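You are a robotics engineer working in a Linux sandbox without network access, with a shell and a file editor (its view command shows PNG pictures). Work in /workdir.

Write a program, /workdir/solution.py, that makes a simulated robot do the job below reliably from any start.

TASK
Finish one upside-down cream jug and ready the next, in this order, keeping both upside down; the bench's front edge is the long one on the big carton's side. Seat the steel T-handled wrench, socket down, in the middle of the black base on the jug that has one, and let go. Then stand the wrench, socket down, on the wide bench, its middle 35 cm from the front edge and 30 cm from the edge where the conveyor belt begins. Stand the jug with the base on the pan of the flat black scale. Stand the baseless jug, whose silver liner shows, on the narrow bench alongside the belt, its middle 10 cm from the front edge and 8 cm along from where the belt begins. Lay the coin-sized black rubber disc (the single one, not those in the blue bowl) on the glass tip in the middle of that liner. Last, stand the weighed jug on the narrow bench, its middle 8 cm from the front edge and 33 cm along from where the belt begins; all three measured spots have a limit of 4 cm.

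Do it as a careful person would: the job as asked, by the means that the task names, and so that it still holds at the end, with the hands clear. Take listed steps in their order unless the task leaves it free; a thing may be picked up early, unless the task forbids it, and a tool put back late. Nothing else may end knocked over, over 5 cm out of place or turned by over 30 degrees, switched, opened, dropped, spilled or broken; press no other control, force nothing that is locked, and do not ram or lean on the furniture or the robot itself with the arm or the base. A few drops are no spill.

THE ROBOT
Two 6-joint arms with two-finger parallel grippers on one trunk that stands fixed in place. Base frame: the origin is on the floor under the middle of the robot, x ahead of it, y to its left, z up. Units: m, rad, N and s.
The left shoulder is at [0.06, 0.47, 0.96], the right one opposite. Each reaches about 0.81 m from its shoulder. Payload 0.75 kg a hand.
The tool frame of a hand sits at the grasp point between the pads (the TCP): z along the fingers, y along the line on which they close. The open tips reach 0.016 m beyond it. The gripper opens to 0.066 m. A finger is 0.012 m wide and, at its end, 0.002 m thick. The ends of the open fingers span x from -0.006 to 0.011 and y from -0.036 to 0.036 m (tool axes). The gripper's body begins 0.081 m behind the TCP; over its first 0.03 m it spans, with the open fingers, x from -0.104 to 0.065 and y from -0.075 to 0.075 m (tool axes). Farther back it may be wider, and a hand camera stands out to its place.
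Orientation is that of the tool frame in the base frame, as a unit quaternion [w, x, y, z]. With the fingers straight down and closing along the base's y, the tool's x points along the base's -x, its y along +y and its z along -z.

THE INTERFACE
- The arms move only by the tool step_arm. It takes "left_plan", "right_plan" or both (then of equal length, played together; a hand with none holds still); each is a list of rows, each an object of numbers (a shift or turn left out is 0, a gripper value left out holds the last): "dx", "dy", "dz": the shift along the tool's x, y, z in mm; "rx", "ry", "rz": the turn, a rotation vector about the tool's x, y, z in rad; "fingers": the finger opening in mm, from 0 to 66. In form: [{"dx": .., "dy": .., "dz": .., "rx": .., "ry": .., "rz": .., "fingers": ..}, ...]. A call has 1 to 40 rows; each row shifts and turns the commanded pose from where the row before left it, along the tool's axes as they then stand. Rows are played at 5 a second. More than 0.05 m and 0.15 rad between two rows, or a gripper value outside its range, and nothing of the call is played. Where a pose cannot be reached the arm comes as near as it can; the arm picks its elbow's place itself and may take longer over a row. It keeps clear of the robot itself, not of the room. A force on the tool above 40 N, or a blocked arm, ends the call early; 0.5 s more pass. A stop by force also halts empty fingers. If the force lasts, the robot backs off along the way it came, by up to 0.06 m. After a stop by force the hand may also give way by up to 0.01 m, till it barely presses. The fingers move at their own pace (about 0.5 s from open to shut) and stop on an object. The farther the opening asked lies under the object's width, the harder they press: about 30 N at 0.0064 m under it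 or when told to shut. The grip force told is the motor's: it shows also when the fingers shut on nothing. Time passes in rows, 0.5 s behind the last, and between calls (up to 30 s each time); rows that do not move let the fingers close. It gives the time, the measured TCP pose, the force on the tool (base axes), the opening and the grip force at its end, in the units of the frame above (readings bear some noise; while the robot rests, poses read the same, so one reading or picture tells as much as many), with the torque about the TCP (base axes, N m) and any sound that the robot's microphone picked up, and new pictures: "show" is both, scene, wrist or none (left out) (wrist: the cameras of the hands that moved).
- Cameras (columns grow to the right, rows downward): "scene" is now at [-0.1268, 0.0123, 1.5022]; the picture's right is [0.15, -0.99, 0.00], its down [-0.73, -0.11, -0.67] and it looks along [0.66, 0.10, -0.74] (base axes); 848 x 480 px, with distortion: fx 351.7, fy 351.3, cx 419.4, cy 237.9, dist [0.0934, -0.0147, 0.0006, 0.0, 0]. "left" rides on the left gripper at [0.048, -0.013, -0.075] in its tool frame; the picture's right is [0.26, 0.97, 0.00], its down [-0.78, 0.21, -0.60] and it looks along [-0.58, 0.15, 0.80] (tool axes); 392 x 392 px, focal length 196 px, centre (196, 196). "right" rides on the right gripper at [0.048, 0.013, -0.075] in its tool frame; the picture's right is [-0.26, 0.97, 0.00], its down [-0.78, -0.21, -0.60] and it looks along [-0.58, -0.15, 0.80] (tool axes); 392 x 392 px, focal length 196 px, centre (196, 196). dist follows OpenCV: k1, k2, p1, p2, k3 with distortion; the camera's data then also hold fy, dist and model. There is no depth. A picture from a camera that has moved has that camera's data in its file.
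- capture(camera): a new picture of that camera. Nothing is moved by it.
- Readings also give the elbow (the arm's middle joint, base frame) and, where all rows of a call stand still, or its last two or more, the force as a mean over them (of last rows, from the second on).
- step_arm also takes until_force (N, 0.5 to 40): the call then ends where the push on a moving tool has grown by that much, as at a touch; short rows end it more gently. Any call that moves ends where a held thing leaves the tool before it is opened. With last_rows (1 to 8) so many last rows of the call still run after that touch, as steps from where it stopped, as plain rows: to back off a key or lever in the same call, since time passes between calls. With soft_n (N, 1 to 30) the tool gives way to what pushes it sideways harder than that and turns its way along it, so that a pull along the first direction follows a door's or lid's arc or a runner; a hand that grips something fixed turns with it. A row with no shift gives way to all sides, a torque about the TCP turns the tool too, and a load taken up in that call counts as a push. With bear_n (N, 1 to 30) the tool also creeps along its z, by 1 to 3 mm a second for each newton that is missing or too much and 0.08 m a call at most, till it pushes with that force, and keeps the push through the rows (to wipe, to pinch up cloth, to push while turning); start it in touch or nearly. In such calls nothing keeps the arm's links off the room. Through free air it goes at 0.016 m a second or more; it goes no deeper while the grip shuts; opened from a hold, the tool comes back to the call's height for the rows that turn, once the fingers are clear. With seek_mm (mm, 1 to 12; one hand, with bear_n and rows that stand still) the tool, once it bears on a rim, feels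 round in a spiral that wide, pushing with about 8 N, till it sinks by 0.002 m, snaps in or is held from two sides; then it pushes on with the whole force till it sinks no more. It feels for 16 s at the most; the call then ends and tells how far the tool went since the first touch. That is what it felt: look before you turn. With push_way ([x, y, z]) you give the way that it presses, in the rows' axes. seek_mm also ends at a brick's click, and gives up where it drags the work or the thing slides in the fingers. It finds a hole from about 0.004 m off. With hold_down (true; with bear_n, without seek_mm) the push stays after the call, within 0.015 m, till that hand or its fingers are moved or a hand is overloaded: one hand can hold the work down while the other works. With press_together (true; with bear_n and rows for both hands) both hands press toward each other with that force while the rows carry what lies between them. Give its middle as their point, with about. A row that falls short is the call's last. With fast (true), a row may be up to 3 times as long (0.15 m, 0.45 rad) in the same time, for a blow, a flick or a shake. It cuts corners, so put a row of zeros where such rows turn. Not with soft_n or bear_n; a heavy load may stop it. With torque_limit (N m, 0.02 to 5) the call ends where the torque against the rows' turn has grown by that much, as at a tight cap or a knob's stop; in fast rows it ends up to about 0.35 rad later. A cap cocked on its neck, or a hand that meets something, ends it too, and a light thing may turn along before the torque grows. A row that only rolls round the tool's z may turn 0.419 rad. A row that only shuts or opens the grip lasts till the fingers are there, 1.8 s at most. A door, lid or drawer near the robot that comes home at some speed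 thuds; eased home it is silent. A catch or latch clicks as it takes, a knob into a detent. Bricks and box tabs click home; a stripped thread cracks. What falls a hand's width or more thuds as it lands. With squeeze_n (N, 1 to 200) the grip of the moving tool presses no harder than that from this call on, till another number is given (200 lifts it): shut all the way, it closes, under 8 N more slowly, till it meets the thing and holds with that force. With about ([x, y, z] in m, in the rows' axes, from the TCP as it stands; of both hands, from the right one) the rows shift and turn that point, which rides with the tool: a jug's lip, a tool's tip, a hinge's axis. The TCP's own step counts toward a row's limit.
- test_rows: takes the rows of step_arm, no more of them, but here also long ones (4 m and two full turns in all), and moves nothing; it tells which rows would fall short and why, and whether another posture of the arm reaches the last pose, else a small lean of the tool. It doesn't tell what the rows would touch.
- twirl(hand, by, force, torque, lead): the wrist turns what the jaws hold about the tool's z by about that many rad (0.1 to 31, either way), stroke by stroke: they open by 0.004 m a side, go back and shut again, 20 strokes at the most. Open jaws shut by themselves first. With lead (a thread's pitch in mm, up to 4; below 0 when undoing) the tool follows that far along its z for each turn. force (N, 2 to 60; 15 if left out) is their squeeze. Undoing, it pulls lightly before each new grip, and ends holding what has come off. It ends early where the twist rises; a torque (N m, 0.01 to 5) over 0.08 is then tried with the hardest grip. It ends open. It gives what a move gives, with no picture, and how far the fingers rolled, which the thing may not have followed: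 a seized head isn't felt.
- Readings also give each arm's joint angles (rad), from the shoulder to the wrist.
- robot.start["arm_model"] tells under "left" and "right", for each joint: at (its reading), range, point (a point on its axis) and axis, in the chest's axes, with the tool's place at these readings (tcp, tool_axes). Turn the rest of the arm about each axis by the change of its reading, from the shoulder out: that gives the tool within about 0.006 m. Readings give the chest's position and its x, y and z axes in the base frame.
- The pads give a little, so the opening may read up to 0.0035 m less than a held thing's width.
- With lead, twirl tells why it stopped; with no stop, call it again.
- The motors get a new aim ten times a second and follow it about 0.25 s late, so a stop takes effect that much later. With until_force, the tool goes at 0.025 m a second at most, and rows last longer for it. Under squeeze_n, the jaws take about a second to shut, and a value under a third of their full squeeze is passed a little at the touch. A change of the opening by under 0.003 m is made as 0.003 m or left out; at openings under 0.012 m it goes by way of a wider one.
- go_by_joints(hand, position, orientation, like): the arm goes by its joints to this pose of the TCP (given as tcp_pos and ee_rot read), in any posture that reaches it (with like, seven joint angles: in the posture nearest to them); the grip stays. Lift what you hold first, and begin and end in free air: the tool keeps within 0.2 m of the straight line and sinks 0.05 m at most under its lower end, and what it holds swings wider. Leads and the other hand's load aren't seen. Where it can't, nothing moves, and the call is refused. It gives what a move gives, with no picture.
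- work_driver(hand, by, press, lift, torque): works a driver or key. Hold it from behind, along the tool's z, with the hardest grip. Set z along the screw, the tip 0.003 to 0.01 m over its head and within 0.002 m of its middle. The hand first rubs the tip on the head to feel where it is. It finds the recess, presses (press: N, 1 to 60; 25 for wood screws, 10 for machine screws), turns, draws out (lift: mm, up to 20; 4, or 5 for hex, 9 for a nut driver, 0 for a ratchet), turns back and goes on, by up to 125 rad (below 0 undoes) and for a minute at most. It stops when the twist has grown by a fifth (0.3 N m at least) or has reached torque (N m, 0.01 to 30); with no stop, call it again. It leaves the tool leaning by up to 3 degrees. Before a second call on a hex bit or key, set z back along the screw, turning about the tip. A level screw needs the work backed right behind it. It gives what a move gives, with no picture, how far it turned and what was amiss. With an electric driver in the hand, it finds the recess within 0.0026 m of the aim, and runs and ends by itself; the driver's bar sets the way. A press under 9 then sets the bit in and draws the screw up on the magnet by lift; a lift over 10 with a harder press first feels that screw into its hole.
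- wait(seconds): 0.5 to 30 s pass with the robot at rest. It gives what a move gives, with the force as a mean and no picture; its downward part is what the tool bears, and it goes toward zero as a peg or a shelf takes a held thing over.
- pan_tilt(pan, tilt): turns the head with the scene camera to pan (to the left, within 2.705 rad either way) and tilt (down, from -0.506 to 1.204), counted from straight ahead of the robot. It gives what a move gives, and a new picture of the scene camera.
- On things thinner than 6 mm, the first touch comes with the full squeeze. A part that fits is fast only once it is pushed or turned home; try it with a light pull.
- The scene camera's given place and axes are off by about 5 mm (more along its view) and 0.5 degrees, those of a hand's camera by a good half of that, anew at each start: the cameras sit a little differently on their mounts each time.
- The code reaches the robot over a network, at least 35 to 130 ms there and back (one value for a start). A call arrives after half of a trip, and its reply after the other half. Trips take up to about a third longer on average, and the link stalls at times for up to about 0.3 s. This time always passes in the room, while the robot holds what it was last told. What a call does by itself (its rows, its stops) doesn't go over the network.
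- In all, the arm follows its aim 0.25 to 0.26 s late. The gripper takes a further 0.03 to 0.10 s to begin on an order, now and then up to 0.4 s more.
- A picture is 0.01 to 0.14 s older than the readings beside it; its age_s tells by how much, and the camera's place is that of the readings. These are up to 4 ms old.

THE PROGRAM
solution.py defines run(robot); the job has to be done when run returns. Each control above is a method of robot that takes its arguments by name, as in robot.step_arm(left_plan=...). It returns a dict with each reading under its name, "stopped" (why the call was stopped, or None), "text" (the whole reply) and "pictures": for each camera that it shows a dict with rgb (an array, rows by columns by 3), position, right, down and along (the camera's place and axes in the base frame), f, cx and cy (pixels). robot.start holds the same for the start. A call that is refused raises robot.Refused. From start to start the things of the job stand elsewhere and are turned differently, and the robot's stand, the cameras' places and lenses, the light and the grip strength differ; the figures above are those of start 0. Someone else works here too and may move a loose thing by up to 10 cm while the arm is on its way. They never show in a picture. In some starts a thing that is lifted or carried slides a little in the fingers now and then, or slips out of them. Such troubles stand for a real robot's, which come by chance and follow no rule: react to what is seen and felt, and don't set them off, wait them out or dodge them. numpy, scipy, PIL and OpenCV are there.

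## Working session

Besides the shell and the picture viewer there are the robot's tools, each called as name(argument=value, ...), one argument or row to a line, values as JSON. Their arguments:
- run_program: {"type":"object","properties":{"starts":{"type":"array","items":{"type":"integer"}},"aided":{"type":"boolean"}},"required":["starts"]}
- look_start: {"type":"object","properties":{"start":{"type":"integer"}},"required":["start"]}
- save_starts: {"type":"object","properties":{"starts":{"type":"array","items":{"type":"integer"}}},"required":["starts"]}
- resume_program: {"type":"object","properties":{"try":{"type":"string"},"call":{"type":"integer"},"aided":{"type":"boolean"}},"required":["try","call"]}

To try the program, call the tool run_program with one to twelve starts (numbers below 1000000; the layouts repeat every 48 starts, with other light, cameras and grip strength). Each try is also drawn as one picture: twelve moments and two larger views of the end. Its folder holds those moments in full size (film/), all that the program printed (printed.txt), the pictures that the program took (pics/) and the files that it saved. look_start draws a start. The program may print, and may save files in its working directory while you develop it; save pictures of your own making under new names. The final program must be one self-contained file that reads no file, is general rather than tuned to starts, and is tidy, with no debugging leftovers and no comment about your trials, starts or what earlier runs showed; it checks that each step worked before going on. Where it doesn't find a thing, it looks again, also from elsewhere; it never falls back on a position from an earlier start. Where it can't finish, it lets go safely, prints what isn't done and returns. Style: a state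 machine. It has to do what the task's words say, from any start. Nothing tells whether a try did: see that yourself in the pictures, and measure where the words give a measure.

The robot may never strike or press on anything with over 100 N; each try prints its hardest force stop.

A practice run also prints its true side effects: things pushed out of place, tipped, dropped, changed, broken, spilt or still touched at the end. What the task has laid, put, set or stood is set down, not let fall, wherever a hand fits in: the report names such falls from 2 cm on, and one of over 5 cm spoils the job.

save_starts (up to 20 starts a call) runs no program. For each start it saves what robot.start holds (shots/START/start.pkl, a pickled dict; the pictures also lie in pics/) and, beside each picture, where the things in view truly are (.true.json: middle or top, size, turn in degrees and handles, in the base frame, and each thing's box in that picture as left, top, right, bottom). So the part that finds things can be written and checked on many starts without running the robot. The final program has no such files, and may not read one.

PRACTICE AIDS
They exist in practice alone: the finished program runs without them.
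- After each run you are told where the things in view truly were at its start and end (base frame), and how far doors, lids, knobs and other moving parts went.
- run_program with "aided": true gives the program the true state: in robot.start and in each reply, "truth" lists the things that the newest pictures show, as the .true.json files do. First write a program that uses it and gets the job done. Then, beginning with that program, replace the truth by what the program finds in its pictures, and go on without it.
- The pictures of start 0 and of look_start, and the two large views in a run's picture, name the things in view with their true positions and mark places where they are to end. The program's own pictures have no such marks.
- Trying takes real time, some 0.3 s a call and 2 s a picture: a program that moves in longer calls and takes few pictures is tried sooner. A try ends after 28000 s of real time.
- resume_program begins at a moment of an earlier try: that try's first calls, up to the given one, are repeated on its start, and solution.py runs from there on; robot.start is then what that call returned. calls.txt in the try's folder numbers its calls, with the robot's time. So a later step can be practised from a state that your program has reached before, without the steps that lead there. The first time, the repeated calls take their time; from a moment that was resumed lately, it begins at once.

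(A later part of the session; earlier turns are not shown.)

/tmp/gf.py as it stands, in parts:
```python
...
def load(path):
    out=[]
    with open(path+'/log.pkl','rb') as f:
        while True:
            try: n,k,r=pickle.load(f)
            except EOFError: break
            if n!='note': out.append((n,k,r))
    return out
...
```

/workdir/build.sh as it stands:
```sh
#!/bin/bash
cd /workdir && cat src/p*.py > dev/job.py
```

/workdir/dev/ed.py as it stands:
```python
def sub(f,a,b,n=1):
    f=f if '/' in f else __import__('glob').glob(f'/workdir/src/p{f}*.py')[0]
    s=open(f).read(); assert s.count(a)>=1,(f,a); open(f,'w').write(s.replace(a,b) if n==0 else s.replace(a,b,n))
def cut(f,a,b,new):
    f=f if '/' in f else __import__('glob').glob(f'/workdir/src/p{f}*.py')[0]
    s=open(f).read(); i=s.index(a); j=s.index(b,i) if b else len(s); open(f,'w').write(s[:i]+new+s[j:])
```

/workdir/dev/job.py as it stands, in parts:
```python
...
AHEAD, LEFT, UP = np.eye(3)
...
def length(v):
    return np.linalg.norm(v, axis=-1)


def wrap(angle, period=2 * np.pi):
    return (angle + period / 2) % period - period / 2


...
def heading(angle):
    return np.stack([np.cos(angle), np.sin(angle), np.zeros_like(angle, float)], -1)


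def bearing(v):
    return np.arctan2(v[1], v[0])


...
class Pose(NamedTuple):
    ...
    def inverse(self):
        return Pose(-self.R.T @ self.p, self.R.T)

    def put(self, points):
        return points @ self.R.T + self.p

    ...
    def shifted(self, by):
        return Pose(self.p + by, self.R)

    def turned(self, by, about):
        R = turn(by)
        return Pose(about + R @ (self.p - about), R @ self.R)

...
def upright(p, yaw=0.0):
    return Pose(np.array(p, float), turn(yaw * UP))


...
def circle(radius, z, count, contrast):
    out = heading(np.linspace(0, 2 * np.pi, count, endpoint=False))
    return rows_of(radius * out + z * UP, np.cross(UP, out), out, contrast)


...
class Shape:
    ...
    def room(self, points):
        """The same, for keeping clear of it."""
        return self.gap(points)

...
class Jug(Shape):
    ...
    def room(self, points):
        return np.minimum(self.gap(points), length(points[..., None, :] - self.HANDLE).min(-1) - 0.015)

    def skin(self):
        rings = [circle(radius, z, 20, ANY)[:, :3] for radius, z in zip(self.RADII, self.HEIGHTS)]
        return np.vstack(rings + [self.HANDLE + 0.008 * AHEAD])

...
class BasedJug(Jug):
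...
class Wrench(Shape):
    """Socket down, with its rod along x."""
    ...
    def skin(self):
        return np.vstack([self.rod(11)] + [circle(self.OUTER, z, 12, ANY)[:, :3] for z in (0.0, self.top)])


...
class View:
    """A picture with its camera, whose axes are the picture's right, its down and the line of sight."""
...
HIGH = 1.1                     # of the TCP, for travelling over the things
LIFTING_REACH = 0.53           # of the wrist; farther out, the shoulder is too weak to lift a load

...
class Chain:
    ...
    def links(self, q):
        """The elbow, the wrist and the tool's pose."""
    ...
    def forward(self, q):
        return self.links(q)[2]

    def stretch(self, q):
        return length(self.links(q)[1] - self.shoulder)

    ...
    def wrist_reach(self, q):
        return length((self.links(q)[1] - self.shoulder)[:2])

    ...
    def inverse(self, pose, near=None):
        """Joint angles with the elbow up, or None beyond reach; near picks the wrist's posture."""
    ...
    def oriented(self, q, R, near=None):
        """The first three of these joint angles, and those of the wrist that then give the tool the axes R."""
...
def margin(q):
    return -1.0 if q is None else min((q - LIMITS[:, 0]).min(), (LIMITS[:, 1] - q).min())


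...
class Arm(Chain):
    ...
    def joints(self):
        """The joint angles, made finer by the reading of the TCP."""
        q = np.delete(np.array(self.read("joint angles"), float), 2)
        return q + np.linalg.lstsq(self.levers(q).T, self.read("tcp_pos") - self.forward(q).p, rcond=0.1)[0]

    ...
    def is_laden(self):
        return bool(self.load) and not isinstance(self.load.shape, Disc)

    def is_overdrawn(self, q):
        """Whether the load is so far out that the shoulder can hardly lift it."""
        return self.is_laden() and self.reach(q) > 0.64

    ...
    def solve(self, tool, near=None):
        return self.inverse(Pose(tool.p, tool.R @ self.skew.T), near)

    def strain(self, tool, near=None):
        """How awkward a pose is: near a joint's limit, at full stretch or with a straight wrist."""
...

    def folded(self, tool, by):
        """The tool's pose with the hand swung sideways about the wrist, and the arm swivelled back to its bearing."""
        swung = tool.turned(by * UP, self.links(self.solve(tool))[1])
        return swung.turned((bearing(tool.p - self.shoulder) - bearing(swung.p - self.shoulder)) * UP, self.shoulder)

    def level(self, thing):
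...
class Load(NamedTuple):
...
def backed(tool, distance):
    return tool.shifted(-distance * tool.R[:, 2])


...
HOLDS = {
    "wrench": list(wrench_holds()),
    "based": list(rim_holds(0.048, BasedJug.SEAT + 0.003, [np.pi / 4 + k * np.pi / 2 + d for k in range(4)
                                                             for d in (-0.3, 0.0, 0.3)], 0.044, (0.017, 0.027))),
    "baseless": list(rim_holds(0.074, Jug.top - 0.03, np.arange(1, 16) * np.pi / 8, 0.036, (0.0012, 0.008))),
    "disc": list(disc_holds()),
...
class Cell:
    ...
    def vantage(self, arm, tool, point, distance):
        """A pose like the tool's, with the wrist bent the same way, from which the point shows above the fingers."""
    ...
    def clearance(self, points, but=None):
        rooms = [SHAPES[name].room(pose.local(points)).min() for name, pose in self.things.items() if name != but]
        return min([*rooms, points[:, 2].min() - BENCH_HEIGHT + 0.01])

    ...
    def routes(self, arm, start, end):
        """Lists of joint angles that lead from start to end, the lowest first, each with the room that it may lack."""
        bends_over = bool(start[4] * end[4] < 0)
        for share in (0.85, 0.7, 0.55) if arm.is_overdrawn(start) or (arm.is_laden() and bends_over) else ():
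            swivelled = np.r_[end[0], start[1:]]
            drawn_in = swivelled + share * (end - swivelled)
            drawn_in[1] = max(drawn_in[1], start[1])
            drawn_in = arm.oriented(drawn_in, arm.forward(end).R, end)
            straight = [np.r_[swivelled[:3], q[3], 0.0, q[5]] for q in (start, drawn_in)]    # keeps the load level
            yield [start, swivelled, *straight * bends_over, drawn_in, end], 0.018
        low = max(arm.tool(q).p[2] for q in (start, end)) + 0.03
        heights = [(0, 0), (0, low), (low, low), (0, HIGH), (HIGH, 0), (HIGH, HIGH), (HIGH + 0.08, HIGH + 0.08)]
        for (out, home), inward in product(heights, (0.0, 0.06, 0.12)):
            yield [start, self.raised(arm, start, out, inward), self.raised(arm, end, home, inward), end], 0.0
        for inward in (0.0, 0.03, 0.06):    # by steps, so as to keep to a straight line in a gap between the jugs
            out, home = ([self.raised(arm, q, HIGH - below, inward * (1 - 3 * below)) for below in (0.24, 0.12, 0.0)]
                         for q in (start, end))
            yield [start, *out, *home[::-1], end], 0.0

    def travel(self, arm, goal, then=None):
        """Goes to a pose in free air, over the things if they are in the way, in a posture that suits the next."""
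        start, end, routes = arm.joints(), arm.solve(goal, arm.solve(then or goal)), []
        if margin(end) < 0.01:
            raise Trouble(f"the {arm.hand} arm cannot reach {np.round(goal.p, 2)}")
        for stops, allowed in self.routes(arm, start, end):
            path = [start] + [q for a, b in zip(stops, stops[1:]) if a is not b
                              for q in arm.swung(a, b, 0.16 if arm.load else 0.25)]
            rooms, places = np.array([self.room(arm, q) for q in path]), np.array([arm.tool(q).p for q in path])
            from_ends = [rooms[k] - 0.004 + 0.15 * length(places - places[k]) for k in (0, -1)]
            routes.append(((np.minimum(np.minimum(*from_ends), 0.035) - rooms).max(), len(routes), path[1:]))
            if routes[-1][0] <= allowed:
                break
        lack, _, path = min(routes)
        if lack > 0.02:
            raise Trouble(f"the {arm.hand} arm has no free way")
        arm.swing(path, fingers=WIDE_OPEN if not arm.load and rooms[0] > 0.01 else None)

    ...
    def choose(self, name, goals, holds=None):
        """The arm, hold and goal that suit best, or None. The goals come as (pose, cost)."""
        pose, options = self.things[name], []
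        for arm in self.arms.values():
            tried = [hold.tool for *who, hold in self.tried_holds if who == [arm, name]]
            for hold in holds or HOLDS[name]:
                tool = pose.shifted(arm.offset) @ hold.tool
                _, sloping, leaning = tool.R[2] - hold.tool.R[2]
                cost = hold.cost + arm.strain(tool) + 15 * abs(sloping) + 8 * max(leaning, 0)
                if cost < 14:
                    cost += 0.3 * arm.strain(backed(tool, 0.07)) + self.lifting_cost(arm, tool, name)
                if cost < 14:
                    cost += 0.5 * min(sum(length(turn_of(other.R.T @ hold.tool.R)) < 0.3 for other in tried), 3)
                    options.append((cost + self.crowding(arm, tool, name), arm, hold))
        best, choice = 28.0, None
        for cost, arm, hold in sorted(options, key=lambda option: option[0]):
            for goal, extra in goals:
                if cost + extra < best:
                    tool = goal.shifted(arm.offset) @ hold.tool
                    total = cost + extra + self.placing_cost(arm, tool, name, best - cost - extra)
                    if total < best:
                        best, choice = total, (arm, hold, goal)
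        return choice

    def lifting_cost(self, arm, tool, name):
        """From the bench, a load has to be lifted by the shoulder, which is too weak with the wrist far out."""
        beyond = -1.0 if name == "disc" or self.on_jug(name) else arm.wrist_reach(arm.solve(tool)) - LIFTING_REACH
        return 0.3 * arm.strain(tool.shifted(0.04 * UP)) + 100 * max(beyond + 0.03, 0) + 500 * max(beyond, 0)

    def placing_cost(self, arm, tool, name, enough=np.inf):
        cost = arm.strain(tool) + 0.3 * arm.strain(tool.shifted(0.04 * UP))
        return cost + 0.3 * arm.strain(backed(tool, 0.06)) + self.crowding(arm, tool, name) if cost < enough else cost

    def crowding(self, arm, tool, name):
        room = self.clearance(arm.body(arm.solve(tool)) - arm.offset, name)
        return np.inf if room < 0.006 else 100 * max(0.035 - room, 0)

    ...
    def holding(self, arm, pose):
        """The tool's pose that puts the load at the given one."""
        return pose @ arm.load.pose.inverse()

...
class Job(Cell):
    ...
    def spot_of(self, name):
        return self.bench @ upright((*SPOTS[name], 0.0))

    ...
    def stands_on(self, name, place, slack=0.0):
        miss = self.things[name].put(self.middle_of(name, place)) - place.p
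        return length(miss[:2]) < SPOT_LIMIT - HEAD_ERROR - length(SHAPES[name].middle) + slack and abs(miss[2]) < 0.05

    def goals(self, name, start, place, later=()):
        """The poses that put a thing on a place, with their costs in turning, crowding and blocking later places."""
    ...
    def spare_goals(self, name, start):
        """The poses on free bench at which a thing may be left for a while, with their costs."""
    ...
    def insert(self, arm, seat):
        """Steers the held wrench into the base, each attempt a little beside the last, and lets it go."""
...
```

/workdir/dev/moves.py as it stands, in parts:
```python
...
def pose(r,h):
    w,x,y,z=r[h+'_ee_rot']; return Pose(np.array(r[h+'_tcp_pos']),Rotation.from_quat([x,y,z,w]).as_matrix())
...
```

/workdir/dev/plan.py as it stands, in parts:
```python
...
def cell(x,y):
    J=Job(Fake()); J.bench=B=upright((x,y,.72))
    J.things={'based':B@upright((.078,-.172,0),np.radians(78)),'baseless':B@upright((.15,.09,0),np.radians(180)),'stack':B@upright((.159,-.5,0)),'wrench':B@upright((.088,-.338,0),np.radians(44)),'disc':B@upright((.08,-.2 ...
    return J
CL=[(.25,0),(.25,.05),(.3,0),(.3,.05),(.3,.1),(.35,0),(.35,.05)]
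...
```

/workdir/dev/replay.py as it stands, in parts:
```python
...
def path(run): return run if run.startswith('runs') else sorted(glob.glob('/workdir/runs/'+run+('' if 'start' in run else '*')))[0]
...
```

```bash
cd /workdir && cat > /tmp/tw2.py <<'E'
import sys; sys.path.insert(0,'/workdir/dev')
from plan import *
J=cell(0.35,0.05); J.things['baseless']=upright((0.535,0.134,.72),0.)
arm=J.arms['left']
for x,y,yaw in [(.816,.342,-83),(.79,.3,-80),(.75,.2,-110),(.76,.33,-20)]:
    W=J.things['wrench']=upright((x,y,.72),np.radians(yaw)); print(x,y,yaw)
    o=sorted([(arm.strain(W@h.tool)+h.cost,k) for k,h in enumerate(HOLDS['wrench'])])[:6]
    for c,k in o:
        h=HOLDS['wrench'][k]; T=W@h.tool; q=arm.solve(T)
        if q is None: continue
        print('  %.1f'%c,'hc %.1f'%h.cost,np.degrees(q).round(),'st %.3f wr %.3f'%(arm.stretch(q),arm.wrist_reach(q)),'pc %.1f'%J.placing_cost(arm,T,'wrench'),[(by,round(J.placing_cost(arm,arm.folded(T,by),'wrench'),1)) for by in (-1.1,-.8,.8,1.1)])
E
./py /tmp/tw2.py
```

```text
0.816 0.342 -83
0.79 0.3 -80
  inf hc 5.4 [ 17.  83.  25. -62.   2. -19.] st 0.602 wr 0.591 pc inf [(-1.1, inf), (-0.8, inf), (0.8, inf), (1.1, inf)]
  inf hc 2.9 [ 17.  84.  27.  10.  -8. -94.] st 0.600 wr 0.586 pc inf [(-1.1, inf), (-0.8, inf), (0.8, inf), (1.1, inf)]
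0.75 0.2 -110
  inf hc 7.9 [  20.   75.   37. -100.  -24.   11.] st 0.591 wr 0.583 pc inf [(-1.1, inf), (-0.8, inf), (0.8, inf), (1.1, inf)]
  inf hc 5.4 [ 19.  76.  39. -80. -25. -12.] st 0.588 wr 0.577 pc inf [(-1.1, inf), (-0.8, inf), (0.8, inf), (1.1, inf)]
  inf hc 2.9 [ 19.  78.  40. -65. -29. -28.] st 0.587 wr 0.572 pc inf [(-1.1, inf), (-0.8, inf), (0.8, inf), (1.1, inf)]
0.76 0.33 -20
```

```bash
cd /workdir && cp src_bak_1430/p5*.py src_bak_1430/p6*.py src/ && grep -n "placing_cost" src/*.py && cat dev/plan.py | head -40
```

```text
src/p5_cell.py:302:                    total = cost + extra + self.placing_cost(arm, tool, name, best - cost - extra)
src/p5_cell.py:312:    def placing_cost(self, arm, tool, name, enough=np.inf):
src/p6_job.py:191:        costs = [(cost + self.placing_cost(arm, self.holding(arm, goal.shifted(arm.offset)), arm.load.name), goal)
import sys,pickle; sys.path.insert(0,'/workdir/dev')
from job import *
np.set_printoptions(suppress=True,precision=0,linewidth=220)
class Fake:
    class Refused(Exception): pass
    def __init__(s): s.start=pickle.load(open('/workdir/shots/0/start.pkl','rb'))
def cell(x,y):
    J=Job(Fake()); J.bench=B=upright((x,y,.72))
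    J.things={'based':B@upright((.078,-.172,0),np.radians(78)),'baseless':B@upright((.15,.09,0),np.radians(180)),'stack':B@upright((.159,-.5,0)),'wrench':B@upright((.088,-.338,0),np.radians(44)),'disc':B@upright((.08,-.26,0)),'scale':B@upright((.25,-.268,0))}
    return J
CL=[(.25,0),(.25,.05),(.3,0),(.3,.05),(.3,.1),(.35,0),(.35,.05)]
def show(J,name,c):
    arm,h,g=c; T=J.things[name]@h.tool; a,b=arm.solve(T),arm.solve(g@h.tool)
    f=lambda q:f'{np.degrees(q)} s {arm.stretch(q):.3f} r {length((arm.forward(q).p-arm.shoulder)[:2]):.2f}'
    print(f'  {name:8} {arm.hand:5} {f(a)} -> {f(b)}')
if __name__=='__main__':
  for x,y in CL:
    J=cell(x,y); print(x,y)
    jug,wrench=J.things['based'],J.things['wrench']
    seats=[jug@upright(BasedJug.SEAT*UP,np.pi/4+k*np.pi/2) for k in range(4)]
    c=J.choose('wrench',[(s,.3*abs(wrap(s.yaw()-wrench.yaw()))+J.onward_strain(s)) for s in seats]); show(J,'wrench',c); J.things['wrench']=c[2]
    for name,place,later in (('wrench',J.spot_of('wrench'),()),('based',J.pan(),[J.spot_of('baseless').p]),('baseless',J.spot_of('baseless'),[J.spot_of('based').p]),('disc',None,()),('based',J.spot_of('based'),())):
        G=J.goals(name,J.things[name],place,later) if place else [(upright(J.things['baseless'].put(BaselessJug.SEAT*UP),yaw),.2*abs(yaw)) for yaw in np.arange(-12,12)*np.pi/12]
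        c=J.choose(name,G); show(J,name,c); J.things[name]=c[2]
```

```bash
cd /workdir && PYTHONPATH=dev python3 - <<'E'
from ed import *
sub('3','''LIFTING_REACH = 0.53 ''','''OVERTURN = 5.0                 # the cost, as a strain, of bending the wrist over with a load
LIFTING_REACH = 0.53 ''')
sub('3','''    def folded(self, tool, by):
        """The tool's pose with the hand swung sideways about the wrist, and the arm swivelled back to its bearing."""
        swung = tool.turned(by * UP, self.links(self.solve(tool))[1])
        return swung.turned((bearing(tool.p - self.shoulder) - bearing(swung.p - self.shoulder)) * UP, self.shoulder)
''','''    def posture(self, tool, near=None):
        """Joint angles for a pose, with the wrist bent as it is near unless that is far more awkward."""
        return self.solve(tool, near if self.strain(tool, near) < self.strain(tool) + OVERTURN else None)

    def folded(self, q, angle):
        """Joint angles with a level hand swung aside to an angle with the arm, which draws the tool straight in."""
        _, wrist, tool = self.links(q)
        aside = wrap(bearing(tool.R[:, 2]) - bearing(wrist - self.shoulder))
        tool_then = tool.turned(np.sign(aside) * (angle - abs(aside)) * UP, wrist)
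        back = bearing(tool.p - self.shoulder) - bearing(tool_then.p - self.shoulder)
        folded = self.inverse(tool_then.turned(back * UP, self.shoulder), q)
        return folded if tool.R[2, 2] > -0.5 and abs(aside) < angle and margin(folded) > 0.06 else q
''')
cut('5','''        bends_over = bool(start[4] * end[4] < 0)''','''        low = max(arm.tool(q)''','''        bends_over = bool(start[4] * end[4] < 0)
        for share in (0.85, 0.7, 0.55) if arm.is_overdrawn(start) or (arm.is_laden() and bends_over) else ():
            folded = start if bends_over else arm.folded(start, 0.9)
            swivelled = np.r_[end[0], folded[1:]]
            drawn_in = swivelled + share * (end - swivelled)
            drawn_in[1] = max(drawn_in[1], start[1])
            drawn_in = arm.oriented(drawn_in, arm.forward(end).R, end)
            straight = [np.r_[swivelled[:3], q[3], 0.0, q[5]] for q in (start, drawn_in)]    # keeps the load level
            yield [start, folded, swivelled, *straight * bends_over, drawn_in, end], 0.018
''')
sub('5','''        start, end, routes = arm.joints(), arm.solve(goal, arm.solve(then or goal)), []
''','''        start, routes = arm.joints(), []
        end = arm.solve(goal, arm.posture(then or goal, start if arm.load else None))
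''')
sub('5','''            for goal, extra in goals:
                if cost + extra < best:
                    tool = goal.shifted(arm.offset) @ hold.tool
                    total = cost + extra + self.placing_cost(arm, tool, name, best - cost - extra)
''','''            taken = arm.solve(pose.shifted(arm.offset) @ hold.tool)
            for goal, extra in goals:
                if cost + extra < best:
                    tool = goal.shifted(arm.offset) @ hold.tool
                    total = cost + extra + self.placing_cost(arm, tool, name, taken, best - cost - extra)
''')
cut('5','''    def placing_cost(self''','''    def crowding(''','''    def placing_cost(self, arm, tool, name, before, enough=np.inf):
        """How hard it is to set a thing down with the tool at this pose, coming from the joint angles before."""
        q = arm.posture(tool, before)
        cost = arm.strain(tool, q) + 0.3 * arm.strain(tool.shifted(0.04 * UP), q)
        if cost >= enough:
            return cost
        cost += 0.3 * arm.strain(backed(tool, 0.06), q) + OVERTURN * (q[4] * before[4] < 0)
        return cost + self.crowding(arm, tool, name)

''')
sub('6','''        costs = [(cost + self.placing_cost(arm, self.holding(arm, goal.shifted(arm.offset)), arm.load.name), goal)
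                 for goal, cost in goals]''','''        name, now = arm.load.name, arm.joints()
        costs = [(cost + self.placing_cost(arm, self.holding(arm, goal.shifted(arm.offset)), name, now), goal)
                 for goal, cost in goals]''')
E
./build.sh; cat > /tmp/rr.py <<'E'
import sys; sys.path.insert(0,'/workdir/dev')
from plan import *
rng=np.random.default_rng(0)
for x,y in CL:
  for k in (1,):
    J=cell(x,y); W=J.things['wrench']=J.things['based']@upright(BasedJug.SEAT*UP,np.pi/4+k*np.pi/2)
    arm,h,g=J.choose('wrench',J.goals('wrench',W,J.spot_of('wrench')))
    arm.mount=Pose(np.array([.048,-.013,-.075]),np.eye(3)); T=W@h.tool; V=J.vantage(arm,T,W.put(.06*UP),.22); qv=arm.solve(V,arm.solve(T)); qb=arm.solve(backed(T,.06),arm.solve(T)); q=arm.solve(T.shifted(.028*UP),arm.solve(T))
    print(x,y,arm.hand,'z',T.R[:,2].round(2).tolist(),'vant',np.degrees(qv),'take',np.degrees(arm.solve(T)),'goal',np.degrees(arm.posture(g@h.tool,q)))
    J.things.pop('wrench'); arm.load=Load('wrench',Wrench(),h,h.tool.inverse(),W,.006,arm.sag)
    arm.joints=lambda:q; P=[]
    def swing(path,**k):
        P.extend(arm.tool(p)@arm.load.pose for p in path)
        up=np.array([p.R[2,2] for p in P]); zs=np.array([arm.tool(p).R[2,2] for p in path])
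        print('   rows',len(path),'max tilt %.0f'%np.degrees(np.arccos(up.min())),'z_up %.2f %.2f'%(zs.min(),zs.max()),'room %.3f'%min(J.room(arm,p) for p in path[3:-3]),'straight rows',sum(abs(p[4])<.17 for p in path),np.degrees(path[-1]), 'mid reach',np.array([length((p.p-arm.shoulder)[:2])*100 for p in P[::6]]))
    arm.swing=swing
    J.travel(arm,J.holding(arm,g.shifted(.04*UP)),then=J.holding(arm,g))
    if len(sys.argv)>1:
        arm.load=None; del arm.joints; o=''
        for p in P[::4]:
            D=J.things['wrench']=upright((*(p.p[:2]+rng.normal(0,.015,2)),.72),p.yaw()+rng.normal(0,.25))
            if J.clearance(D.put(Wrench().skin()),'wrench')<0: o+='j'; continue
            o+='.' if J.stands_on('wrench',J.spot_of('wrench')) else 'D' if J.choose('wrench',J.goals('wrench',D,J.spot_of('wrench'))) else 'S' if J.choose('wrench',J.spare_goals('wrench',D)) else 'X'
        print('   ',o)
E
./py /tmp/rr.py 1
```

```text
0.25 0 left z [0.65, -0.73, -0.22] vant [ 82.  13. 107.  68. -36.  33.] take [ 68.  36.  73.  76. -20.  18.] goal [ 16.  50. 108.  15. -56.  82.]
   rows 52 max tilt 10 z_up -0.22 -0.06 room 0.020 straight rows 0 [ 16.  43. 111.  16. -52.  81.] mid reach [70. 67. 67. 67. 67. 67. 67. 65. 59.]
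    jjjjXDDDDDDD.
0.25 0.05 left z [0.27, -0.94, -0.22] vant [ 55.   3. 122. -43. -28. 129.] take [ 55.  28.  87. -59. -21. 147.] goal [ 12.  48. 117.  14. -62.  90.]
   rows 46 max tilt 16 z_up -0.22 0.04 room 0.020 straight rows 0 [ 12.  40. 119.  15. -58.  89.] mid reach [65. 59. 58. 58. 58. 61. 62. 58.]
    jjjDXDDDDD..
0.3 0 left z [0.65, -0.73, -0.22] vant [ 75.  15. 105.  61. -30.  37.] take [ 63.  40.  65.  83. -14.   9.] goal [ 14.  54.  96.  14. -48.  81.]
   rows 52 max tilt 11 z_up -0.23 -0.04 room 0.017 straight rows 0 [ 14.  48.  99.  15. -45.  80.] mid reach [72. 70. 69. 69. 69. 69. 70. 69. 64.]
    jjjjXDDDDDDD.
0.3 0.05 left z [0.4, -0.89, -0.22] vant [ 56.   5. 119. -24. -23. 112.] take [ 54.  31.  81. -52. -15. 141.] goal [  7.  52. 102.   1. -51.  91.]
   rows 45 max tilt 13 z_up -0.22 -0.00 room 0.020 straight rows 0 [  7.  45. 105.   1. -48.  91.] mid reach [67. 61. 59. 59. 59. 63. 65. 62.]
    jjjjjjDDDD..
0.3 0.1 left z [0.4, -0.89, -0.22] vant [ 51.  -1. 127. -34. -27. 120.] take [ 50.  25.  92. -49. -20. 135.] goal [ -0.  52. 103.  -7. -52.  95.]
   rows 45 max tilt 1 z_up -0.22 -0.21 room 0.026 straight rows 0 [ -0.  45. 106.  -8. -48.  96.] mid reach [63. 60. 54. 48. 48. 53. 58. 59.]
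    jjXjDDDDDD..
0.35 0 left z [0.75, -0.62, -0.22] vant [ 75.  21.  95.  74. -35.  24.] take [ 61.  49.  49. 104. -22. -15.] goal [ 11.  61.  78.   1. -36.  85.]
   rows 53 max tilt 17 z_up -0.25 0.08 room 0.014 straight rows 0 [ 11.  55.  81.   1. -33.  85.] mid reach [74. 72. 72. 72. 72. 72. 73. 74. 68.]
    jjjjXDDDDDXX..
0.35 0.05 left z [0.75, -0.62, -0.22] vant [ 73.  13. 107.  67. -35.  32.] take [ 59.  38.  69.  79. -19.  12.] goal [ 10.  59.  83.  23. -41.  72.]
   rows 49 max tilt 8 z_up -0.22 -0.08 room 0.020 straight rows 0 [ 10.  53.  86.  25. -38.  70.] mid reach [70. 68. 67. 67. 67. 67. 69. 68. 65.]
    jjjjXD.DDDD..
```

```bash
cd /workdir && cat > /tmp/r2.py <<'E'
import sys; sys.path.insert(0,'/workdir/dev')
from plan import *
for x,y in CL:
    J=cell(x,y); W=J.things['wrench']=J.things['based']@upright(BasedJug.SEAT*UP,np.pi/4+np.pi/2); arm=J.arms['left']
    G=J.goals('wrench',W,J.spot_of('wrench')); o=[]
    for h in HOLDS['wrench']:
        T=W@h.tool; c=h.cost+arm.strain(T)
        if c>14: continue
        c+=0.3*arm.strain(backed(T,.07))+J.lifting_cost(arm,T,'wrench')+J.crowding(arm,T,'wrench'); q=arm.solve(T)
        pc,k=min((e+J.placing_cost(arm,g@h.tool,'wrench',q),k) for k,(g,e) in enumerate(G))
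        f=arm.folded(q,.9); mid=length(((arm.forward(f)@h.tool.inverse()).p-arm.shoulder)[:2])
        if pc<50: o.append((c+pc,'%.1f+%.1f %s -> %s mid %.3f st %.3f'%(c,pc,np.degrees(q),np.degrees(arm.posture(G[k][0]@h.tool,q)),mid,arm.stretch(q))))
    print(x,y)
    for c,s in sorted(o)[:7]: print('   %.1f'%c,s)
E
./py /tmp/r2.py
```

```text
0.25 0
   7.6 5.6+2.0 [ 68.  36.  73.  76. -20.  18.] -> [ 16.  50. 108.  15. -56.  82.] mid 0.671 st 0.521
   8.7 4.7+4.0 [56. 37. 70. 96. 27. -8.] -> [ -4.  57.  89. 112.  61. -51.] mid 0.639 st 0.528
   8.9 6.9+2.0 [ 71.  39.  68.  87. -30.   7.] -> [ 13.  51. 105.   4. -54.  84.] mid 0.676 st 0.533
   9.1 7.3+1.9 [ 65.  35.  75.  49. -10.  43.] -> [ 12.  50. 109.  -0. -56.  90.] mid 0.671 st 0.515
   9.2 8.1+1.1 [ 68.  36.  69. 103. -19. -10.] -> [ 16.  47. 108.  16. -48.  80.] mid 0.672 st 0.530
   9.4 5.5+3.9 [ 59.  35.  74. 111.  16. -21.] -> [ -4.  60.  80. 103.  63. -46.] mid 0.621 st 0.518
   9.8 7.0+2.8 [56. 37. 66. 76. 26. 15.] -> [ -3.  54.  90. 107.  55. -45.] mid 0.639 st 0.537
0.25 0.05
   6.3 4.2+2.1 [ 55.  28.  87. -59. -21. 147.] -> [ 12.  48. 117.  14. -62.  90.] mid 0.582 st 0.477
   6.8 4.9+1.9 [  76.   31.   82.   63.  -20. -148.] -> [ 14.  49. 113. -15. -60. -85.] mid 0.582 st 0.493
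   7.0 5.0+2.0 [ 59.  27.  89. -27. -14. 117.] -> [  8.  48. 114.   2. -60.  91.] mid 0.568 st 0.471
   7.1 5.2+1.9 [ 66.  27.  88.  56. -21.  38.] -> [  9.  49. 111.   6. -57.  86.] mid 0.626 st 0.476
   7.1 5.2+1.9 [ 62.  26.  89.  22. -14.  70.] -> [  4.  49. 111.  -9. -57.  93.] mid 0.627 st 0.471
   8.0 6.0+2.0 [ 69.  29.  84.  74. -30.  22.] -> [  6.  50. 107.  -5. -55.  88.] mid 0.629 st 0.487
   8.3 4.5+3.8 [ 52.  30.  84. 105.  31. -19.] -> [-10.  57.  87. 105.  64. -49.] mid 0.601 st 0.489
0.3 0
   9.6 7.6+2.0 [ 63.  40.  65.  83. -14.   9.] -> [ 14.  54.  96.  14. -48.  81.] mid 0.692 st 0.541
   9.9 7.7+2.2 [ 66.  43.  60.  92. -25.   0.] -> [ 12.  55.  93.   3. -45.  85.] mid 0.694 st 0.551
   9.9 5.4+4.5 [54. 41. 63. 92. 20. -3.] -> [ -1.  60.  80. 119.  53. -51.] mid 0.648 st 0.545
   9.9 5.5+4.4 [51. 44. 57. 85. 31.  4.] -> [ -3.  63.  73. 107.  58. -41.] mid 0.668 st 0.557
   10.4 7.2+3.2 [54. 42. 59. 65. 21. 25.] -> [ -1.  58.  81. 114.  47. -44.] mid 0.648 st 0.554
   10.7 6.1+4.5 [ 74.  46.  54. -82.  26.  -4.] -> [  33.   61.   79. -120.   52.   52.] mid 0.658 st 0.563
   10.8 8.5+2.3 [ 63.  44.  57. -95. -19.   7.] -> [ 20.  56.  91.  -4. -44. -82.] mid 0.693 st 0.558
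0.3 0.05
   7.2 5.3+2.0 [ 54.  31.  81. -52. -15. 141.] -> [  7.  52. 102.   1. -51.  91.] mid 0.594 st 0.498
   7.5 5.6+1.9 [  70.   33.   77.   59.  -15. -145.] -> [ 12.  52. 101. -19. -52. -82.] mid 0.596 st 0.508
   7.8 5.9+2.0 [ 60.  31.  81.  53. -15.  39.] -> [  8.  53.  98.   5. -49.  85.] mid 0.648 st 0.498
   8.1 6.0+2.1 [ 64.  33.  78.  74. -24.  19.] -> [ 11.  54.  97.  21. -50.  76.] mid 0.649 st 0.507
   8.7 6.5+2.2 [ 60.  35.  75. -75. -23. -15.] -> [ 14.  54.  95. -12. -47. -78.] mid 0.650 st 0.515
   8.8 4.3+4.5 [48. 36. 73. 95. 34. -9.] -> [ -6.  57.  88. 124.  54. -55.] mid 0.631 st 0.520
   8.8 4.5+4.3 [ 51.  33.  78. 106.  24. -19.] -> [ -7.  60.  79. 113.  56. -48.] mid 0.610 st 0.507
0.3 0.1
   6.3 4.3+2.0 [ 50.  25.  92. -49. -20. 135.] -> [ -0.  52. 103.  -7. -52.  95.] mid 0.557 st 0.460
   6.5 4.5+1.9 [  71.   26.   89.   63.  -25. -147.] -> [  9.  51. 105. -12. -54. -87.] mid 0.567 st 0.470
   6.6 4.8+1.9 [  68.   25.   92.   38.  -17. -124.] -> [ 12.  52. 102.   0. -51. -90.] mid 0.552 st 0.462
   6.8 5.0+1.9 [ 54.  24.  94. -13. -15. 102.] -> [  4.  52. 103.   8. -52.  86.] mid 0.545 st 0.456
   7.2 5.2+2.0 [ 57.  24.  93.  31. -17.  60.] -> [  1.  53.  99.  -3. -50.  90.] mid 0.606 st 0.457
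   7.8 5.7+2.0 [ 61.  25.  91.  59. -24.  34.] -> [  5.  53.  99.  12. -50.  80.] mid 0.606 st 0.464
   7.8 5.9+2.0 [ 64.  25.  92.  -6. -14. -83.] -> [  8.  52. 101. -16. -52. -81.] mid 0.609 st 0.460
0.35 0
   11.4 8.8+2.6 [ 61.  49.  49. 104. -22. -15.] -> [ 11.  61.  78.   1. -36.  85.] mid 0.716 st 0.573
   11.8 6.4+5.4 [50. 49. 48. 75. 24. 15.] -> [  3.  61.  78. 140.  42. -60.] mid 0.677 st 0.575
   12.3 8.3+4.0 [53. 48. 48. 43. 18. 48.] -> [  2.  62.  69. 119.  37. -44.] mid 0.662 st 0.576
   12.6 7.0+5.6 [ 70.  51.  46. -71.  22. -17.] -> [  26.   61.   77. -145.   40.   65.] mid 0.673 st 0.579
   12.8 10.2+2.6 [  61.   49.   49. -111.  -14.   23.] -> [ 16.  60.  80. -21. -39. -72.] mid 0.716 st 0.573
   12.8 7.4+5.4 [53. 47. 53. 75. 13. 15.] -> [  1.  64.  69. 126.  43. -51.] mid 0.661 st 0.567
   13.0 10.6+2.4 [ 58.  46.  53. 107. -10. -17.] -> [ 13.  59.  82.  14. -39.  79.] mid 0.716 st 0.565
0.35 0.05
   9.3 6.9+2.5 [ 59.  38.  69.  79. -19.  12.] -> [ 10.  59.  83.  23. -41.  72.] mid 0.673 st 0.530
   9.8 7.3+2.5 [ 58.  38.  69. -76. -16. -14.] -> [ 10.  59.  83. -28. -42. -69.] mid 0.673 st 0.530
   10.2 5.1+5.1 [46. 40. 66. 92. 27. -5.] -> [ -3.  61.  78. 133.  45. -56.] mid 0.642 st 0.539
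   10.2 7.6+2.6 [ 56.  40.  65. -88. -26.  -3.] -> [ 12.  60.  80. -17. -39. -73.] mid 0.676 st 0.540
   10.2 7.7+2.6 [ 61.  40.  64.  89. -29.   2.] -> [  8.  60.  80.  11. -38.  77.] mid 0.677 st 0.542
   10.3 5.4+5.0 [44. 43. 59. 85. 38.  2.] -> [ -5.  63.  72. 118.  49. -44.] mid 0.664 st 0.554
   10.4 5.2+5.2 [ 70.  41.  63. -90.  30.   3.] -> [  23.   60.   80. -138.   44.   60.] mid 0.647 st 0.545
```

```bash
cd /workdir && ls shots | head -40 | tr '\n' ' '; ls shots/2 shots/2/pics; cat > /tmp/jig.py <<'E'
import sys,pickle; sys.path.insert(0,'/workdir/dev')
from job import *
s=pickle.load(open('/workdir/shots/2/start.pkl','rb')); P=s['pictures']['scene']; print({k:v for k,v in P.items() if k!='rgb'})
im=np.ascontiguousarray(P['rgb'][:,:,::-1]); 
import glob
f=sorted(glob.glob('/workdir/runs/041_start50/pics/*scene.png')); print(f[:5])
im=cv2.imread(f[1]); cv2.imwrite('/workdir/view/a.png',cv2.resize(im[120:330,80:380],None,fx=3.5,fy=3.5,interpolation=cv2.INTER_CUBIC))
E
./py /tmp/jig.py
```

```text
0 1 10 11 12 13 14 15 16 17 18 19 2 20 21 22 23 24 25 26 27 28 29 3 4 5 6 7 8 9 shots/2:
pics
start.pkl

shots/2/pics:
000_left.json
000_left.png
000_left.true.json
000_right.json
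000_right.png
000_right.true.json
000_scene.json
000_scene.png
000_scene.true.json
{'position': array([-0.1318, -0.0184,  1.497 ]), 'right': array([-0.2383, -0.9712,  0.    ]), 'down': array([-0.763 ,  0.1872, -0.6187]), 'along': array([ 0.6009, -0.1474, -0.7856]), 'f': 294.8, 'cx': 419.4, 'cy': 237.9, 'fy': 294.4, 'dist': array([ 0.0934, -0.0147,  0.0006,  0.    ,  0.    ]), 'model': 'radial', 'age_s': 0.021}
['/workdir/runs/041_start50/pics/000_scene.png', '/workdir/runs/041_start50/pics/014_scene.png', '/workdir/runs/041_start50/pics/074_scene.png', '/workdir/runs/041_start50/pics/106_scene.png', '/workdir/runs/041_start50/pics/107_scene.png']
```

View /workdir/view/a.png

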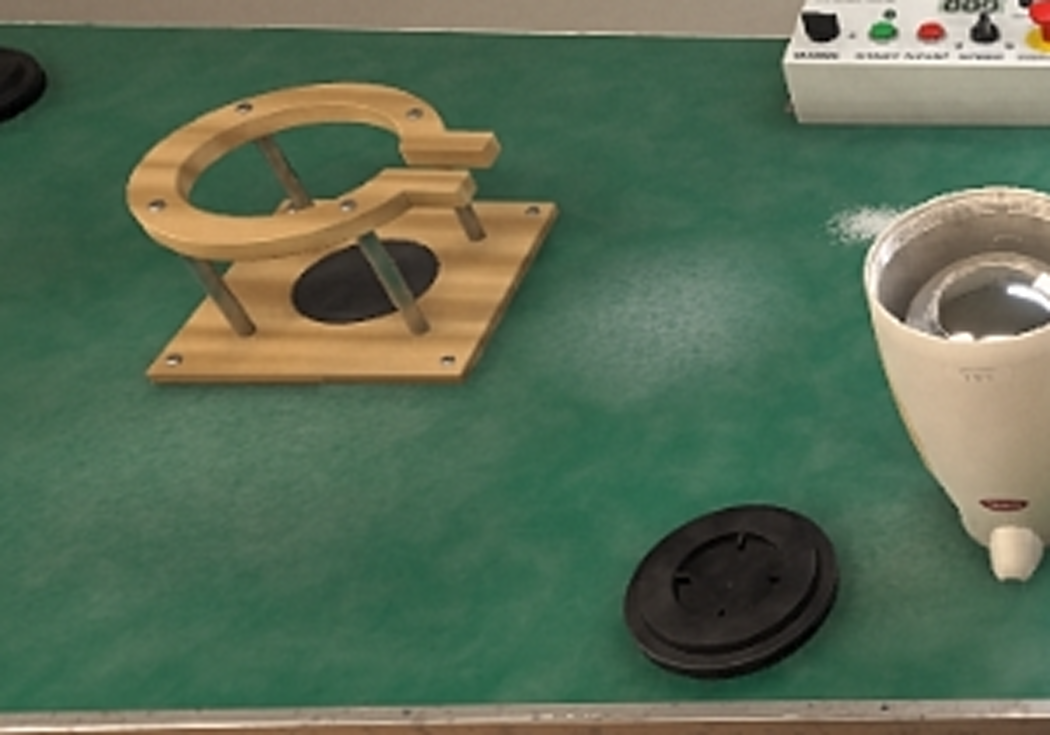

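```bash
cd /workdir && cat > /tmp/jig.py <<'E'
import sys,json; sys.path.insert(0,'/workdir/dev')
from job import *
c=json.load(open('/workdir/runs/041_start50/pics/014_scene.json')); print(c)
K=np.array([[c['f'],0,c['cx']],[0,c['fy'],c['cy']],[0,0,1.]]); R=np.column_stack([c['right'],c['down'],c['along']]); p=np.array(c['position'])
def ray(u,v):
    n=cv2.undistortPoints(np.array([[[80+u/3.5,120+v/3.5]]],float),K,np.array(c['dist']))[0,0]; return R@np.r_[n,1]
def at(u,v,z): d=ray(u,v); return p+d*(z-p[2])/d[2]
for n,(u,v) in dict(fl=(148,375),fr=(465,375),br=(555,203),postFL=(245,330),postFR=(420,328),loose=(730,585)).items(): print(n,(at(u,v,.732)-[.35,.05,0]).round(3))
b=at(420,328,.732)
for z in (.80,.82,.84,.86,.88): print(z,(at(348,206,z)-b).round(3),'tips',(at(495,135,z)-[.35,.05,0]).round(3),(at(470,178,z)-[.35,.05,0]).round(3),'front',(at(230,245,z)-[.35,.05,0]).round(3))
E
./py /tmp/jig.py
```

```text
{'position': [-0.1238, -0.0, 1.5055], 'right': [0.0002, -1.0, 0.0], 'down': [-0.7162, -0.0002, -0.6979], 'along': [0.6979, 0.0002, -0.7162], 'f': 380.8, 'cx': 419.4, 'cy': 237.9, 'fy': 380.4, 'dist': [0.0934, -0.0147, 0.0006, 0.0, 0], 'model': 'radial', 'age_s': 0.098}
fl [0.322 0.777 0.732]
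fr [0.323 0.538 0.732]
br [0.554 0.541 0.732]
postFL [0.376 0.73  0.732]
postFR [0.379 0.594 0.732]
loose [0.108 0.276 0.732]
0.8 [0.076 0.059 0.068] tips [0.562 0.573 0.8  ] [0.497 0.571 0.8  ] front [0.402 0.721 0.8  ]
0.82 [0.05  0.039 0.088] tips [0.533 0.555 0.82 ] [0.47  0.553 0.82 ] front [0.378 0.699 0.82 ]
0.84 [0.024 0.019 0.108] tips [0.504 0.537 0.84 ] [0.442 0.536 0.84 ] front [0.353 0.677 0.84 ]
0.86 [-0.003 -0.001  0.128] tips [0.474 0.52  0.86 ] [0.415 0.518 0.86 ] front [0.328 0.655 0.86 ]
0.88 [-0.029 -0.021  0.148] tips [0.445 0.502 0.88 ] [0.387 0.5   0.88 ] front [0.303 0.633 0.88 ]
```

```bash
cd /workdir && grep -n "def room\|def gap" -A8 src/p1*.py | head -80; cat > /tmp/jig2.py <<'E'
import sys,json,pickle,glob; sys.path.insert(0,'/workdir/dev')
from job import *
tiles=[]
for s in range(30):
    S=pickle.load(open(f'/workdir/shots/{s}/start.pkl','rb')); P=S['pictures']['scene']; T=json.load(open(f'/workdir/shots/{s}/pics/000_scene.true.json'))
    T=T if isinstance(T,list) else T.get('things',T)
    L={10:(.25,0),13:(.25,0),5:(.25,.05),18:(.25,.05),24:(.25,.05),12:(.35,0)}
    for k in (6,7,8,22,25,27): L[k]=(.3,0)
    for k in (4,9,11,14,16,17,21,23,29): L[k]=(.3,.05)
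    for k in (1,15,26,28): L[k]=(.3,.1)
    for k in (0,2,3,19,20): L[k]=(.35,.05)
    x,y=L[s]; V=View(P); im=np.ascontiguousarray(P['rgb'][:,:,::-1])
    pts=np.array([x+.44,y+.645,.858])+.13*heading(np.linspace(0,6.28,40))
    K=np.array([[P['f'],0,P['cx']],[0,P['fy'],P['cy']],[0,0,1.]]); R=np.column_stack([P['right'],P['down'],P['along']])
    uv=cv2.projectPoints((pts-P['position'])@R,np.zeros(3),np.zeros(3),K,P['dist'])[0][:,0]
    for u,v in uv: cv2.circle(im,(int(u),int(v)),1,(0,0,255),-1)
    im=cv2.copyMakeBorder(im,200,200,200,200,0); c=(uv.mean(0)+200).astype(int); tiles.append(im[c[1]-60:c[1]+80,c[0]-90:c[0]+90])
cv2.imwrite('/workdir/view/a.png',np.vstack([np.hstack(tiles[i:i+6]) for i in range(0,30,6)]))
E
./py /tmp/jig2.py
```

```text
99:    def gap(self, points):
100-        """Distance to the surface, below zero inside."""
101-        return np.ones(points.shape[:-1])
102-
103:    def room(self, points):
104-        """The same, for keeping clear of it."""
105-        return self.gap(points)
106-
107-    def has_colour(self, view, pose):
108-        return True
109-
110-    def gripped(self, width, across):
111-        """Its shape between fingers that close along across."""
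--
183:    def gap(self, points):
184-        return cylinder_gap(points, self.radius(points[..., 2]) - 0.0005, 0.0, self.top)
185-
186:    def room(self, points):
187-        return np.minimum(self.gap(points), length(points[..., None, :] - self.HANDLE).min(-1) - 0.015)
188-
189-    def skin(self):
190-        rings = [circle(radius, z, 20, ANY)[:, :3] for radius, z in zip(self.RADII, self.HEIGHTS)]
191-        return np.vstack(rings + [self.HANDLE + 0.008 * AHEAD])
192-
193-    def darkness(self, view, pose):
194-        """How much darker the top's middle is than the body."""
--
217:    def gap(self, points):
218-        return np.minimum(super().gap(points), cylinder_gap(points, self.RING, 0.2, self.CROWN - 0.001))
219-
220-    def has_colour(self, view, pose):
221-        return self.darkness(view, pose) > 0.4
222-
223-
224-class BaselessJug(Jug):
225-    SEAT, LIP = 0.223, 0.007   # the height of the liner's dome, and of the glass tip over it
--
280:    def gap(self, points):
281-        on_rod = np.clip(points[..., :1], -self.ROD_HALF, self.ROD_HALF) * AHEAD + self.ROD_HEIGHT * UP
282-        return np.minimum(cylinder_gap(points, self.OUTER, 0.0, self.top), length(points - on_rod) - self.ROD_RADIUS)
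283-
284-    def skin(self):
285-        return np.vstack([self.rod(11)] + [circle(self.OUTER, z, 12, ANY)[:, :3] for z in (0.0, self.top)])
286-
287-
288-class WrenchedJug(BasedJug):
--
304:    def gap(self, points):
305-        return np.minimum(super().gap(points), self.wrench.gap(self.pose.local(points)))
306-
307-    def has_colour(self, view, pose):
308-        return True
309-
310-
311-class Disc(Shape):
312-    top = 0.002
--
356:    def gap(self, points):
357-        return cylinder_gap(points @ np.linalg.inv(self.squash), self.KNOB + 0.0008, 0.0, self.HEIGHT)
358-
359:    def room(self, points):
360-        return np.ones(points.shape[:-1])
361-
362-    def skin(self):
363-        return circle(self.RADIUS, 0.0, 16, ANY)[:, :3]
364-
365-    def has_colour(self, view, pose):
366-        """Black and not green, with brighter things all round it."""
367-        own = view.colour(pose.put(np.vstack([circle(r, self.top, 16, ANY)[:, :3] for r in (0.005, 0.01)])))
--
384:    def gap(self, points):
385-        return cylinder_gap(points, self.RADIUS, 0.0, self.top)
386-
387-
388-class Scale(Shape):
389-    """Its display lies toward -y."""
390-
391-    top = 0.018
392-    middle = np.array([0.0, 0.018, 0.0])
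--
```

View /workdir/view/a.png

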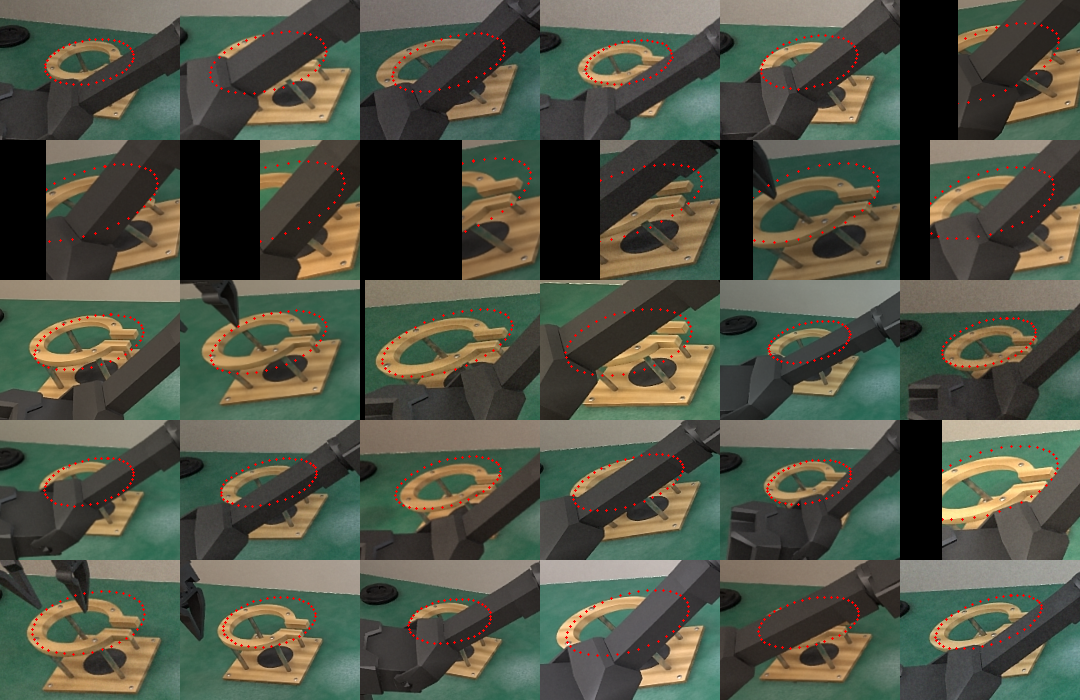

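```bash
cd /workdir && grep -n "class Bench" -A26 src/p1*.py; grep -n "def cylinder_gap" -A6 src/p1*.py; grep -n "self.clearance(" src/*.py | cut -c1-150
```

```text
404:class Bench(Shape):
405-    """The origin is where the front edge meets the line at which the belt begins; x points inward."""
406-
407-    least_share = 0.4
408-    WHITE, GREY = (1.0, -0.3, 0.0), (-0.9, 1.0, 0.0)
409-
410-    def turning_outline(self, eye):
411-        return np.vstack([segment((0.012, -0.5, 0), (0.012, 0.5, 0), -AHEAD, 50, self.WHITE),
412-                          segment((0.0, -0.5, 0), (0.0, 0.5, 0), -AHEAD, 25, BRIGHT),
413-                          segment((0.42, 0.0, 0), (0.9, 0.0, 0), LEFT, 35, self.GREY),
414-                          segment((0.42, -0.016, 0), (0.9, -0.016, 0), -LEFT, 35, self.GREY),
415-                          segment((0.346, -0.2, 0), (0.346, -0.01, 0), -AHEAD, 12, BRIGHT),
416-                          segment((0.391, -0.2, 0), (0.391, -0.025, 0), AHEAD, 12, BRIGHT)])
417-
418-
419-class Fingers(Shape):
420-    """In the tool's frame. The y of a point on a finger is counted from its pad."""
421-
422-    EDGES = np.array([[[0.0, -0.2, 18.1], [-20.7, 5.5, -37.5]],
423-                      [[7.9, 0.8, 17.9], [12.2, 10.4, -3.5]],
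424-                      [[5.8, 0.2, 15.6], [2.2, 0.1, 15.4]]]) / 1000
425-    BLADE = np.array([[8, -0.5, 16], [0, -0.5, 16], [8, 2.5, 16], [0, 2.5, 16], [15.5, 17, -18], [13, 2, -18],
426-                      [-25, 6, -48], [-25, 30, -48], [15, 25, -40], [15, 4, -40]]) / 1000
427-    KNUCKLE = np.array([[x, y, z] for x, z in ((-22, -50), (-22, -70), (20, -32), (27, -42), (27, -70))
428-                        for y in (4, 60)]) / 1000
429-
430-    def __init__(self, opening):
64:def cylinder_gap(points, radius, low, high):
65-    side, end = length(points[..., :2]) - radius, np.maximum(points[..., 2] - high, low - points[..., 2])
66-    return np.where((side > 0) & (end > 0), np.hypot(side, end), np.maximum(side, end))
67-
68-
69-class Shape:
70-    """A thing in its own frame: the origin is under its axis, on what it stands on."""
src/p5_cell.py:224:        return self.clearance(np.vstack(points) - arm.offset)
src/p5_cell.py:325:        room = self.clearance(arm.body(arm.solve(tool)) - arm.offset, name)
src/p5_cell.py:397:        if self.clearance(skin - arm.offset) < 0.014:
src/p6_job.py:145:            room = min(self.clearance(pose.put(shape.skin()) + 0.045 * UP, name) for pose in [*way, goal])
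src/p6_job.py:156:            room = self.clearance(place.p + np.outer([0.2], UP), name)
src/p6_job.py:157:            free = self.clearance(place.put(SHAPES[name].skin()) + 0.005 * UP, name) > 0.012
src/p6_job.py:352:                and self.clearance(below.put(arm.load.shape.skin())) > 0.005)
```

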